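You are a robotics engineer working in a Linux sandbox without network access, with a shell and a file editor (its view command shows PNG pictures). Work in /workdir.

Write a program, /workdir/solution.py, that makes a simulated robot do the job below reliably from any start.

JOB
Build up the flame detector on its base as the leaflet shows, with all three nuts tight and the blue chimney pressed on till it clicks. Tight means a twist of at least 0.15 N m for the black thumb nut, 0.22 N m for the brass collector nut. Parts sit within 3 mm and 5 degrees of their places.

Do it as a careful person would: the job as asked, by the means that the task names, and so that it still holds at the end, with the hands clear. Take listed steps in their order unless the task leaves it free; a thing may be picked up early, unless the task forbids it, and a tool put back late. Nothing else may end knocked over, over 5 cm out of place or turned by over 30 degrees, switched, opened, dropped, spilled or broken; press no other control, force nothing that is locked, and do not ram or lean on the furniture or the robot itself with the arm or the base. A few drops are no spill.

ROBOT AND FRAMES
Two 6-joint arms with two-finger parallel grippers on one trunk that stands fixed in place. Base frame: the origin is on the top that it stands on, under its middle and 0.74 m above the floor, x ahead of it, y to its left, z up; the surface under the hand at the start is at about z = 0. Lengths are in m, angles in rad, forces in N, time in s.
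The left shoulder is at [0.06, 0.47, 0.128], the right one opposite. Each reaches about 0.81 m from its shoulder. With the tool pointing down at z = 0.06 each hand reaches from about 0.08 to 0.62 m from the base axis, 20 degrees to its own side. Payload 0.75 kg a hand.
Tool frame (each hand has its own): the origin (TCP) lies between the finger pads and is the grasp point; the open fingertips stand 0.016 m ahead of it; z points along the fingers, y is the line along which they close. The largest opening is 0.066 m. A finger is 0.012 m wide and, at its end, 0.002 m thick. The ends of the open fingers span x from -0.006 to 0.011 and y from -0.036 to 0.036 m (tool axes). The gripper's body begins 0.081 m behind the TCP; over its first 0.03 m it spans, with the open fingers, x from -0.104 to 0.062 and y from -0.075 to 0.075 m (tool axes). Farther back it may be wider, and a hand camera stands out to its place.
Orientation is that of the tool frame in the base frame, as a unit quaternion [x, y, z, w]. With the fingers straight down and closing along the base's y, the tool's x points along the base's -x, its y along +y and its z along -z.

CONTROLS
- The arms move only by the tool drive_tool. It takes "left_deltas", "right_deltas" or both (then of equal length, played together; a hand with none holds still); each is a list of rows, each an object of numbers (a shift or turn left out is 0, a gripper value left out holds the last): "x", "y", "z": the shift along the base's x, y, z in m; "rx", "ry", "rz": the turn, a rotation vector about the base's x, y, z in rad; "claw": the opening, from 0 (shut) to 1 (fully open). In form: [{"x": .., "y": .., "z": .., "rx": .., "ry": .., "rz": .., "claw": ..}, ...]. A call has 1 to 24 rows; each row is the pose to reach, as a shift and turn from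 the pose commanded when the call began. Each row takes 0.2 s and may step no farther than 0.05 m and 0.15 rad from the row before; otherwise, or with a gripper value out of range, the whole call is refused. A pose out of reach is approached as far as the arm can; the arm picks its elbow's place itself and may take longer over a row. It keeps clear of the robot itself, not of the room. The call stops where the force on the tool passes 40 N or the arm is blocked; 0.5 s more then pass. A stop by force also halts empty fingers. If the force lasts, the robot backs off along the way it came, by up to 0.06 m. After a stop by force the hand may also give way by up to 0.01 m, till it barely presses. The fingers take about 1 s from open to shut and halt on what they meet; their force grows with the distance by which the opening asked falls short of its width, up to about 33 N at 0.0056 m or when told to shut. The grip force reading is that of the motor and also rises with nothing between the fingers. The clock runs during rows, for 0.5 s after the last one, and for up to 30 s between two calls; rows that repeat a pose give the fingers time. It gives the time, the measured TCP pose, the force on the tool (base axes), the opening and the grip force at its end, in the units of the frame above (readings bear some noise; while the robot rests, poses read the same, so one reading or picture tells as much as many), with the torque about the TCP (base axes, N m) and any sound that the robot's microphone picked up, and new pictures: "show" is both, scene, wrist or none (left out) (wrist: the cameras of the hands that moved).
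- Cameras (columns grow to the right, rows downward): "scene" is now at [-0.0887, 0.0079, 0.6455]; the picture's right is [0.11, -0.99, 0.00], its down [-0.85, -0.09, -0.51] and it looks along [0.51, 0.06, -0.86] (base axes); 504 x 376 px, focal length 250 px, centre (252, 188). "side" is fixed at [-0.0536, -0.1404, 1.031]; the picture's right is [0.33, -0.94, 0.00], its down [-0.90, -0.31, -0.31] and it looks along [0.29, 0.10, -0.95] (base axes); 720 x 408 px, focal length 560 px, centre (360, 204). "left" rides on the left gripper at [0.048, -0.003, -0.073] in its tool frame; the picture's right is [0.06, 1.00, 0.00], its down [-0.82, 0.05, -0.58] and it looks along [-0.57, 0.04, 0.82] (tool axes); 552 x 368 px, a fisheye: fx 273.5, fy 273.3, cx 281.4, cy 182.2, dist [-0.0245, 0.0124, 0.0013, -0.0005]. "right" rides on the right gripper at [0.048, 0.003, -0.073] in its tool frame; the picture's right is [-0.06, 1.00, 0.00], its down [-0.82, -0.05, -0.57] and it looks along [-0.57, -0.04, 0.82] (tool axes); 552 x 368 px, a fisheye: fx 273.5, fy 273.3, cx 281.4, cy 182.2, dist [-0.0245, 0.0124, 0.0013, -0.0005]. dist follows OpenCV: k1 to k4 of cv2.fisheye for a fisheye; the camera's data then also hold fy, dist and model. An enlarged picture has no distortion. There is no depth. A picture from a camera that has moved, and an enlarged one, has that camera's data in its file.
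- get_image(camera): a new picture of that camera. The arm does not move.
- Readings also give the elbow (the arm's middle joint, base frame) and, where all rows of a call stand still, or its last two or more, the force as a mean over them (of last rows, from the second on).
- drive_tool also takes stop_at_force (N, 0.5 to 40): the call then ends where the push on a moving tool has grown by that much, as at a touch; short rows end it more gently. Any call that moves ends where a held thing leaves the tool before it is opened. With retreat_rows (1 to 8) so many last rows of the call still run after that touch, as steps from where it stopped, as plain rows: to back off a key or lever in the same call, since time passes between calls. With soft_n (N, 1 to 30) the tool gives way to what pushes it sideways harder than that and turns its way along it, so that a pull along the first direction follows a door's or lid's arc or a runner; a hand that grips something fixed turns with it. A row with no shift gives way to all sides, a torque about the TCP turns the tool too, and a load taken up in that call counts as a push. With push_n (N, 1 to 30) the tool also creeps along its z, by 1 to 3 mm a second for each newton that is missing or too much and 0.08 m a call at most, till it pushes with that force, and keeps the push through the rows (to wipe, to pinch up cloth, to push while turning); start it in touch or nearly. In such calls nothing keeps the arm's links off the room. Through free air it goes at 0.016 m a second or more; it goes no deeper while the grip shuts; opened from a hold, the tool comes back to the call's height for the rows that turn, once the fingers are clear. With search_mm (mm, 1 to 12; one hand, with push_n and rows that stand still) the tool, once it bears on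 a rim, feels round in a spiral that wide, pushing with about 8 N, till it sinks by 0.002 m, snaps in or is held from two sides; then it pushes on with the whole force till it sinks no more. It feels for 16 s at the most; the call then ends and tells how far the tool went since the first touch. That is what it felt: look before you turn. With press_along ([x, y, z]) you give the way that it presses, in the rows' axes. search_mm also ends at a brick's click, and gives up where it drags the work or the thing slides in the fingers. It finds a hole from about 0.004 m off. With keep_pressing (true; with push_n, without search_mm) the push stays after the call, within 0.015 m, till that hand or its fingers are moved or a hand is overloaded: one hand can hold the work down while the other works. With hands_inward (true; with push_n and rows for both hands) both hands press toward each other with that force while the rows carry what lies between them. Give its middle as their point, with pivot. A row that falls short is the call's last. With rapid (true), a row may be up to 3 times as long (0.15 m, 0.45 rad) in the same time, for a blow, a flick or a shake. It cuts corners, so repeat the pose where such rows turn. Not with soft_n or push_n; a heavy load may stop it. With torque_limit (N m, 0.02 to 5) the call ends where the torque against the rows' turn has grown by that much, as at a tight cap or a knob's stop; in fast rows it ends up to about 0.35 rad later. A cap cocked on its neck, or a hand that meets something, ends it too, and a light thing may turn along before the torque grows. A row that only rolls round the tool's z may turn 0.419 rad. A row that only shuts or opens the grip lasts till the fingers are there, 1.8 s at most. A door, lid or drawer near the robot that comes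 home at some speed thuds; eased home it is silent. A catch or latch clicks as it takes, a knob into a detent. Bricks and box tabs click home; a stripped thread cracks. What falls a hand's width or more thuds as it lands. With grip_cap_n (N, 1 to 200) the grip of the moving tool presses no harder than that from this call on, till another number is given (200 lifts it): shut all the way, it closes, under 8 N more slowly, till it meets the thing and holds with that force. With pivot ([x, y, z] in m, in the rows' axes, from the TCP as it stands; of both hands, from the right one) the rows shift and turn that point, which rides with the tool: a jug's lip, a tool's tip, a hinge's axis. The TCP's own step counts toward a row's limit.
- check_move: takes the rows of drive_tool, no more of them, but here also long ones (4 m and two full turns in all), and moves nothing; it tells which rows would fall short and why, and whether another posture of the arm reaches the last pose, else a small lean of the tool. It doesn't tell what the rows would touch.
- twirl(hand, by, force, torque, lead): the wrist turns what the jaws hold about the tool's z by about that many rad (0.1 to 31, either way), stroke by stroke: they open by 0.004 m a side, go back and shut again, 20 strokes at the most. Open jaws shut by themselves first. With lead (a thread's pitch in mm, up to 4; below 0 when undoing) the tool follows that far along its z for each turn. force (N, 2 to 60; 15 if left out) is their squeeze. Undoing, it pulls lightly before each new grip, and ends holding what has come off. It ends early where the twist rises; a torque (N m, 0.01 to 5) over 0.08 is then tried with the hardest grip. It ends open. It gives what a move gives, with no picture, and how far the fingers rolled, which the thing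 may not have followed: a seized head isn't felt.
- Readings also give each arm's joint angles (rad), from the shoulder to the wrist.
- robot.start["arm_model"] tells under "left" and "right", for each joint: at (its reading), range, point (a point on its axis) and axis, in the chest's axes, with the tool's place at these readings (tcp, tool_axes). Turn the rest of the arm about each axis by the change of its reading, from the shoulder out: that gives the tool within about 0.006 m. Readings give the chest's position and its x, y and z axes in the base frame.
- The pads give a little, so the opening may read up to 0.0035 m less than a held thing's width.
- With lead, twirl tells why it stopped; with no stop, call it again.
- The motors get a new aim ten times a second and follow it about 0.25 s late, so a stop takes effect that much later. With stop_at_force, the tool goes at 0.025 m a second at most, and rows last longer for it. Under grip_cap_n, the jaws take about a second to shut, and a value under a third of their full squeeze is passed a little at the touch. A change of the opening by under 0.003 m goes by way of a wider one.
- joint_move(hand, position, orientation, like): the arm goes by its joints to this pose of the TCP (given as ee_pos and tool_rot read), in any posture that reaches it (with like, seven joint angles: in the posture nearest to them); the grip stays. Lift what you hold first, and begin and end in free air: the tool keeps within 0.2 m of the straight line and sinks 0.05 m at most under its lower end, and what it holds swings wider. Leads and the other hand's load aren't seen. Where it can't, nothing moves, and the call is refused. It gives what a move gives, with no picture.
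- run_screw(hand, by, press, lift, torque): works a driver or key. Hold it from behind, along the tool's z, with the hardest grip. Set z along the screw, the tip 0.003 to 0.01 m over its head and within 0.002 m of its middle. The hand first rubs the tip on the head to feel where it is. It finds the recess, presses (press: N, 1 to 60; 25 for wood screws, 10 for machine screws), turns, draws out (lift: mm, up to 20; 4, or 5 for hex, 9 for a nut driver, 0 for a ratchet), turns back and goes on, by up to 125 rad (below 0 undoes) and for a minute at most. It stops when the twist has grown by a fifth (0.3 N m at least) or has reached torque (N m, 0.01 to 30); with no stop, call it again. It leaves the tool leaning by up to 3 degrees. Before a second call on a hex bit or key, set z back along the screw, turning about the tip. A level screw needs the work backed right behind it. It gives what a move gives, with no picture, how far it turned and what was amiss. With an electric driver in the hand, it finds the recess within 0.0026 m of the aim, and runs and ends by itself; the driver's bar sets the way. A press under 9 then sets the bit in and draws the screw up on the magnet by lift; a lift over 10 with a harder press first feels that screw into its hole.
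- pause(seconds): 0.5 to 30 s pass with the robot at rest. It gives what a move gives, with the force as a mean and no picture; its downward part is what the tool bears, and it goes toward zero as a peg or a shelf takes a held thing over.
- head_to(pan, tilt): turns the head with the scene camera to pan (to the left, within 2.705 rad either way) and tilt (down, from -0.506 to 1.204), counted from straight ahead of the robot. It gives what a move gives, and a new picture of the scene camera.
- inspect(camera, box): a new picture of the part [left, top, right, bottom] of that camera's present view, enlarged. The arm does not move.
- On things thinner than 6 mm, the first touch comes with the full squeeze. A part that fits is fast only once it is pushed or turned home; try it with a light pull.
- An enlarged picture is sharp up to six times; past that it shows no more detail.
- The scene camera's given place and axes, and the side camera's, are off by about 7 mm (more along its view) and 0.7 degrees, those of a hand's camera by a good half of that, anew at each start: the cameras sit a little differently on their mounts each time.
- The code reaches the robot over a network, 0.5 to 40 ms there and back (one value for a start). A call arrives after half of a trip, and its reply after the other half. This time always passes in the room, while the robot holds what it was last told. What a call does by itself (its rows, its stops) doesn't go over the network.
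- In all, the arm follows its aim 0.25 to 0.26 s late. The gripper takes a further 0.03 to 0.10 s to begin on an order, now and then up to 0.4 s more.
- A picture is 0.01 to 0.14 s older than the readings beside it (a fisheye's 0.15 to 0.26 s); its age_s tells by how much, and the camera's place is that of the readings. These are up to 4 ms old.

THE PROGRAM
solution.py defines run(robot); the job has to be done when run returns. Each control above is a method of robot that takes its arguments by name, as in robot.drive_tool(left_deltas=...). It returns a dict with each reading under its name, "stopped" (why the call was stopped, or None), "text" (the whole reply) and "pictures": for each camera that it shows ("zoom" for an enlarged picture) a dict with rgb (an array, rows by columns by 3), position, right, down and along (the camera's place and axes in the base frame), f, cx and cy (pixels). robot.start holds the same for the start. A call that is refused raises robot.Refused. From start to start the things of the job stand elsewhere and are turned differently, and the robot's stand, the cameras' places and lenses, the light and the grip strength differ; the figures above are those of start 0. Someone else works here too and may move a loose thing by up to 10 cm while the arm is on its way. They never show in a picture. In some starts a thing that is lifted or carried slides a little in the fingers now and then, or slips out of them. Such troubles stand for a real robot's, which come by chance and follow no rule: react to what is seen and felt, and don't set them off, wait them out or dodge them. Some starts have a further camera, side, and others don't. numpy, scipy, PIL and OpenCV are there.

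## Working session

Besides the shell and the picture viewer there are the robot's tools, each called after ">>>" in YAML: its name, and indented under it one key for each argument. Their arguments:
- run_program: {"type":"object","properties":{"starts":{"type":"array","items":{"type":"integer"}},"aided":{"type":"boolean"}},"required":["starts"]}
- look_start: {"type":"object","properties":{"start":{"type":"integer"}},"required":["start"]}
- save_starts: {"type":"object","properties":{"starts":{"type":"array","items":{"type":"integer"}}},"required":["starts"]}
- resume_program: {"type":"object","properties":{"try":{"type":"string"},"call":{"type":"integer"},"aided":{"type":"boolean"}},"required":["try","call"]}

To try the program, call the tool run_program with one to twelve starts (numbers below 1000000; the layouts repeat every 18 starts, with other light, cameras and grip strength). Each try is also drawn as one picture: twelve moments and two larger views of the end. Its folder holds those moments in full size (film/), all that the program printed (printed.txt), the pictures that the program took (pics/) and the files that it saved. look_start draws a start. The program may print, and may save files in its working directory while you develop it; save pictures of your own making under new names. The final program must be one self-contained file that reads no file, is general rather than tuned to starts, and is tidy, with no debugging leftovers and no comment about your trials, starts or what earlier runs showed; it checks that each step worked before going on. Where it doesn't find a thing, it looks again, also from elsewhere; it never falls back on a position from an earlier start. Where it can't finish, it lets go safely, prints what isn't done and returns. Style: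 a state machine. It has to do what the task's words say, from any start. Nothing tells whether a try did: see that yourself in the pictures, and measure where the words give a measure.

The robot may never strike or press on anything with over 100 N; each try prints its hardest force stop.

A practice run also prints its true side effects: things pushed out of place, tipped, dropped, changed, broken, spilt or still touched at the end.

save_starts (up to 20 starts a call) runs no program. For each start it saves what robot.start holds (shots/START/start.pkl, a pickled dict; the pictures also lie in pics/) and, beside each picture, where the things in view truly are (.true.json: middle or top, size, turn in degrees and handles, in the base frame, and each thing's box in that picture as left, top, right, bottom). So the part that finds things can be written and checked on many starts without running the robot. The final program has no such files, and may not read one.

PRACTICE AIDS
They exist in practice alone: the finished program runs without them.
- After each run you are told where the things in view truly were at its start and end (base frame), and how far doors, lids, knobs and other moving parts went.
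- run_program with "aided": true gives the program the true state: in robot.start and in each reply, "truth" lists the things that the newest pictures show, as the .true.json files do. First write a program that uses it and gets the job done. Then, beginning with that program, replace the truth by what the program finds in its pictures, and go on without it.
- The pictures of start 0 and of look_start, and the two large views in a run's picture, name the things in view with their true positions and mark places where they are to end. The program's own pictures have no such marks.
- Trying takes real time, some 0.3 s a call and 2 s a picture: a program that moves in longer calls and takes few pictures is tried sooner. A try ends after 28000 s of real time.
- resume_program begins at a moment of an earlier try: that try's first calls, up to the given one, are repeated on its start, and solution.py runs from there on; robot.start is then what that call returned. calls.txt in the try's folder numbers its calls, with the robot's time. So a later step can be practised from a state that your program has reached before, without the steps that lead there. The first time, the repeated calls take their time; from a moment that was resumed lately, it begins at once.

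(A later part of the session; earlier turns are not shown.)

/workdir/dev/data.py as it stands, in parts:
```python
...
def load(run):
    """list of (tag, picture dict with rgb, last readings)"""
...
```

View /tmp/a.png

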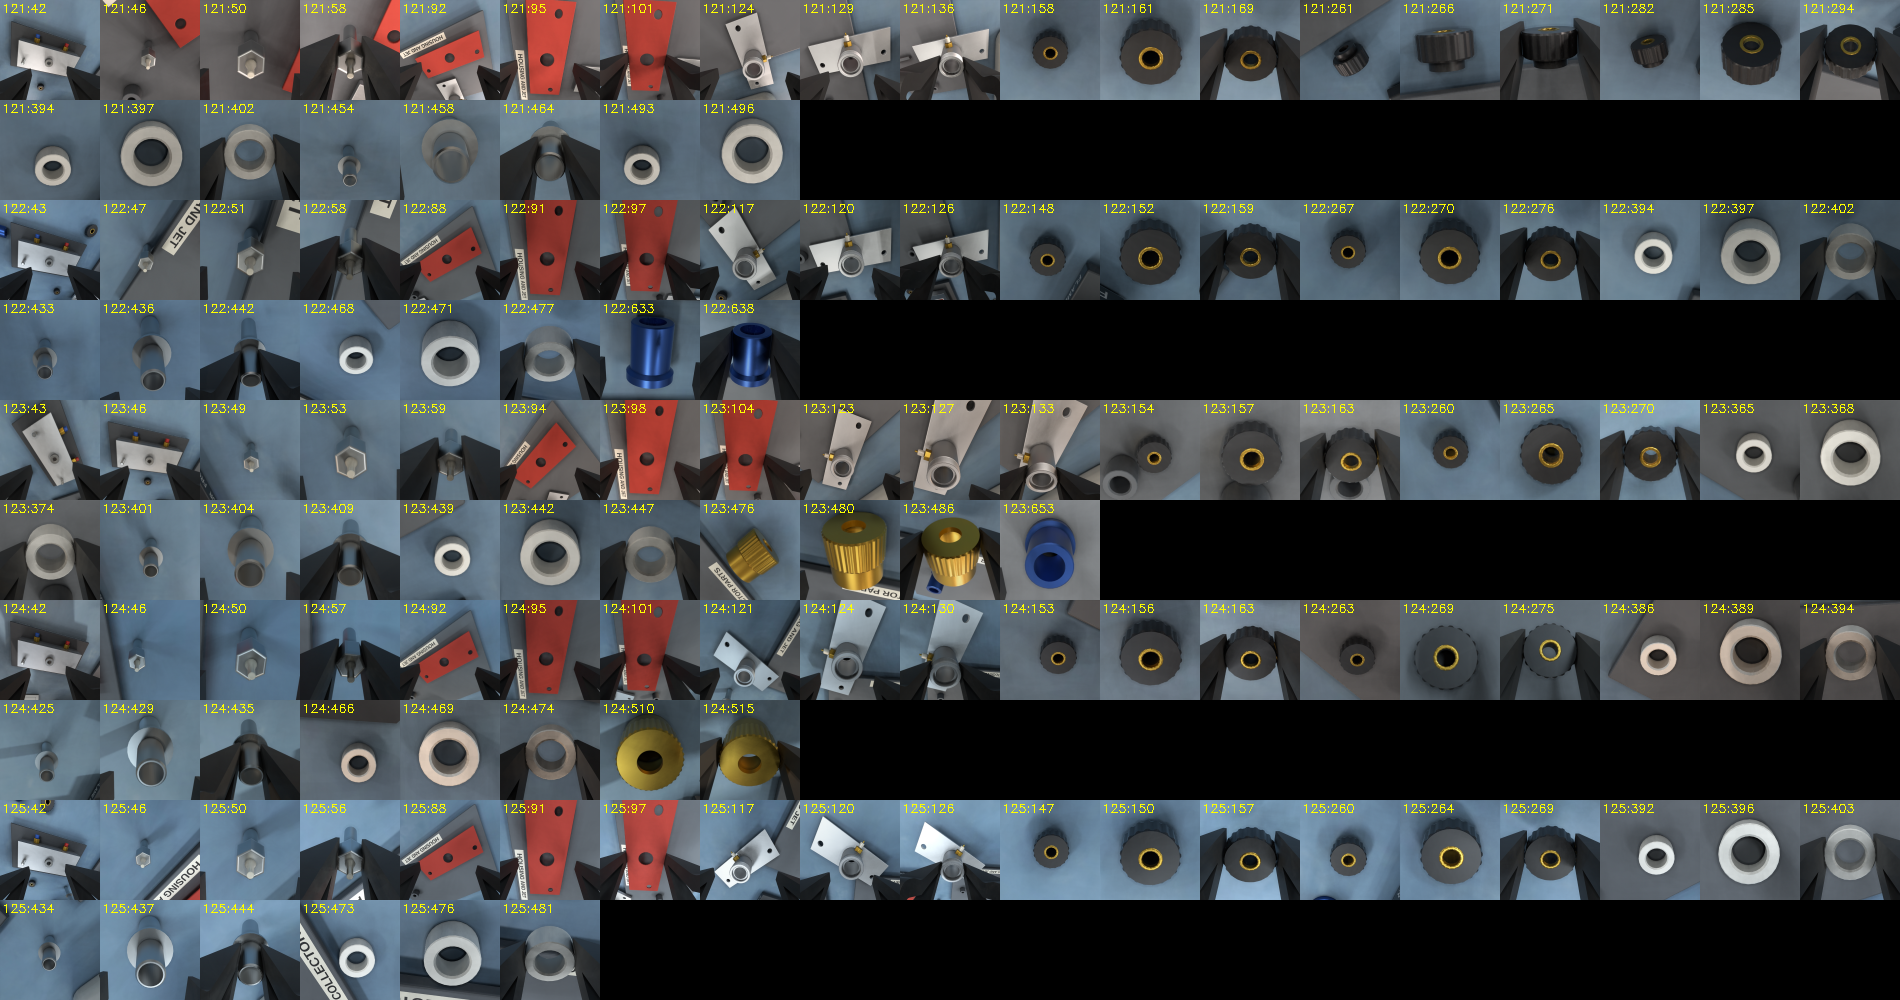

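View /tmp/b.png

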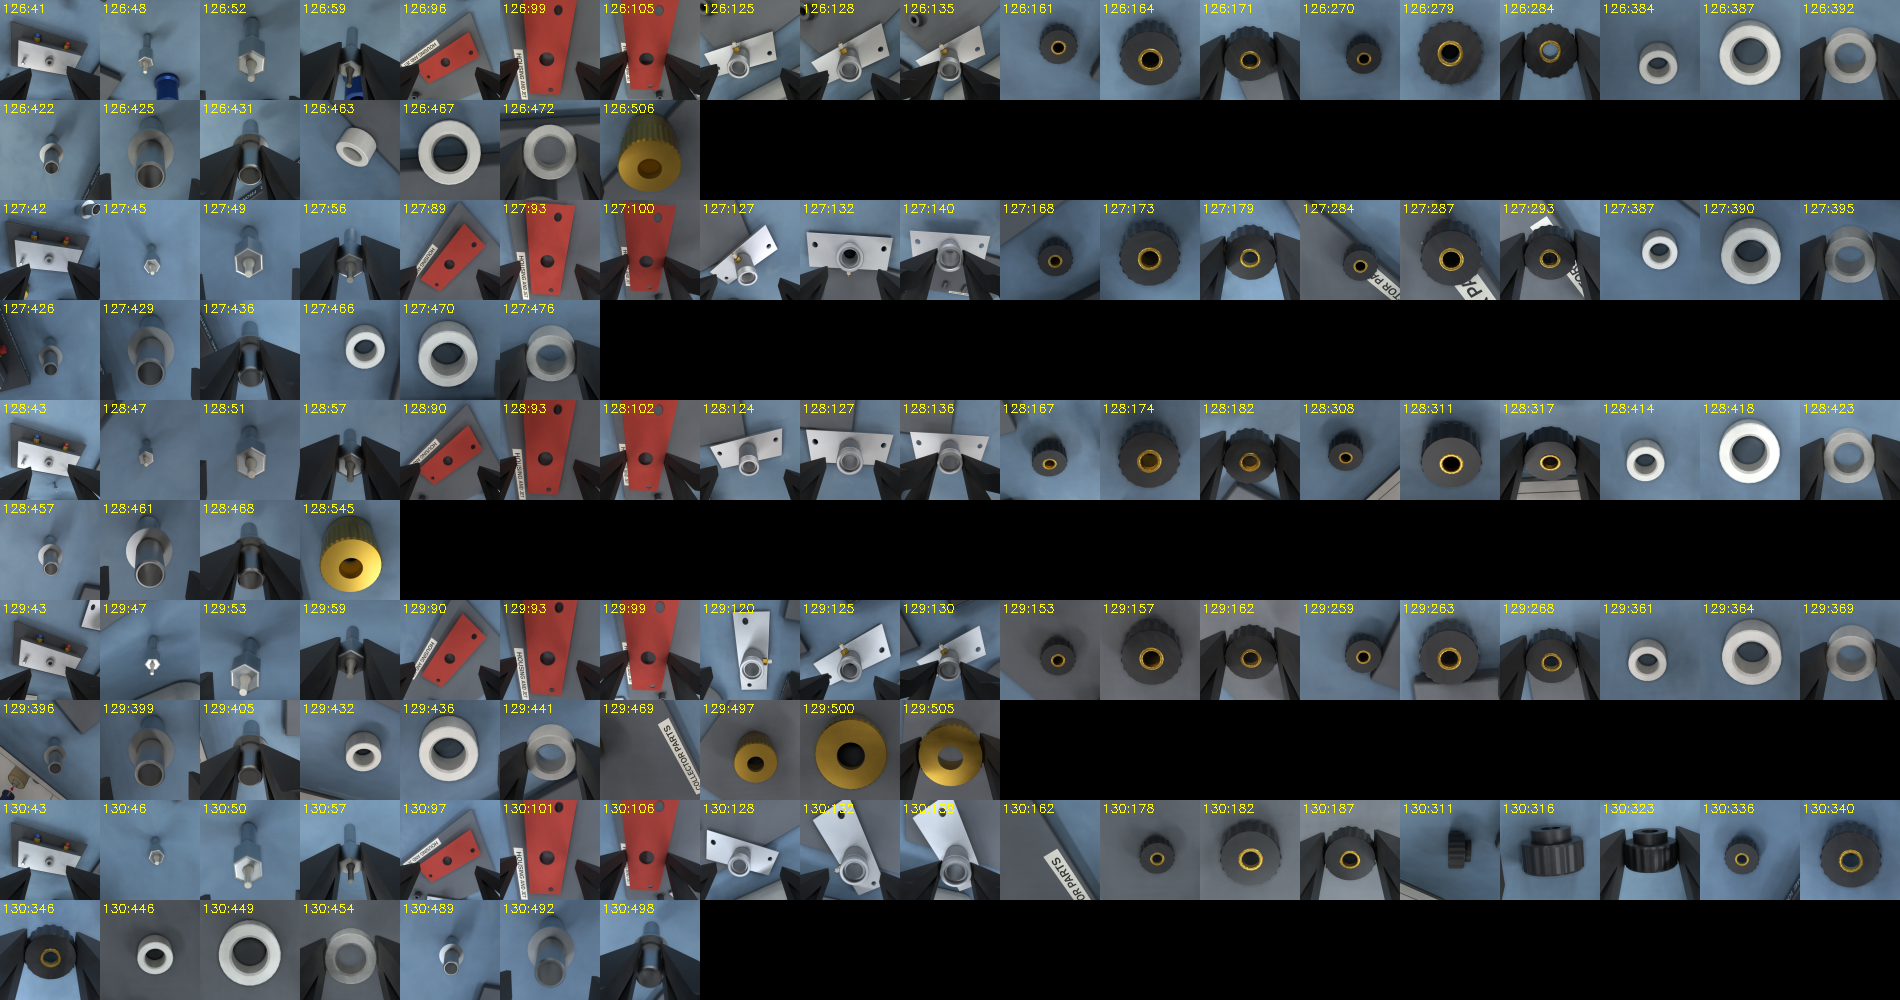

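```bash
cd /workdir; python3 - <<'E'
import cv2,numpy as np,glob,os,json
S=110;C=14;rows=[]
base={121:(.255,.06),122:(.255,.06),123:(.255,-.04),124:(.255,.06),125:(.255,.06),126:(.255,.06),127:(.255,-.04),128:(.255,.06),129:(.205,.01),130:(.255,.06)}
for s in range(121,131):
    fs={int(os.path.basename(f).split('_')[0]):f for f in glob.glob(f'runs/023_start{s}/pics/*_zoom.png')}
    ims=[]
    for i in sorted(fs):
        if i<460 or i-1 in fs or i+1 in fs: continue
        d=json.load(open(fs[i][:-3]+'json')); p,a=np.array(d['position']),np.array(d['along'])
        v=np.array([*base[s],.125])-p
        if np.linalg.norm(v-a*(v@a))<0.04: continue
        im=cv2.resize(cv2.imread(fs[i]),(S,S),interpolation=cv2.INTER_AREA); cv2.putText(im,f'{s}:{i}',(2,12),0,0.4,(0,255,255),1); ims.append(im)
    if len(ims)>C: ims=ims[:C-4]+ims[-4:]
    ims+=[ims[0]*0]*(-len(ims)%C); rows.append(np.hstack(ims))
cv2.imwrite('/tmp/a.png',np.vstack(rows))
E
```

```text
(no output)
```

View /tmp/a.png

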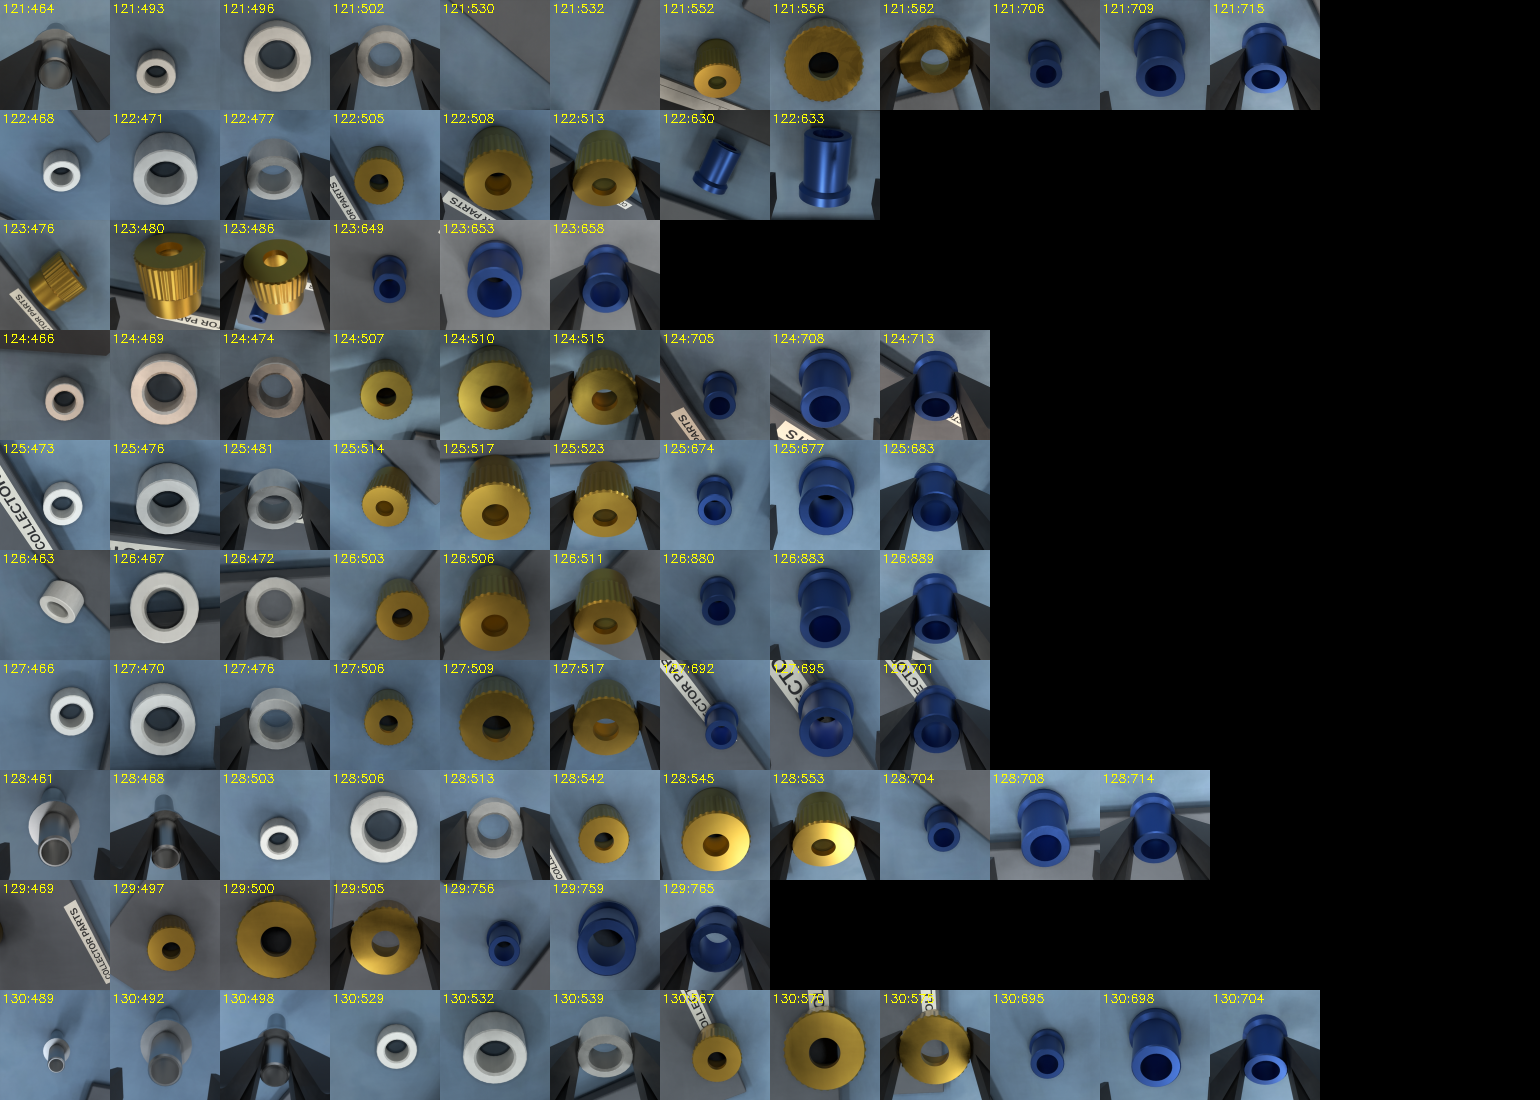

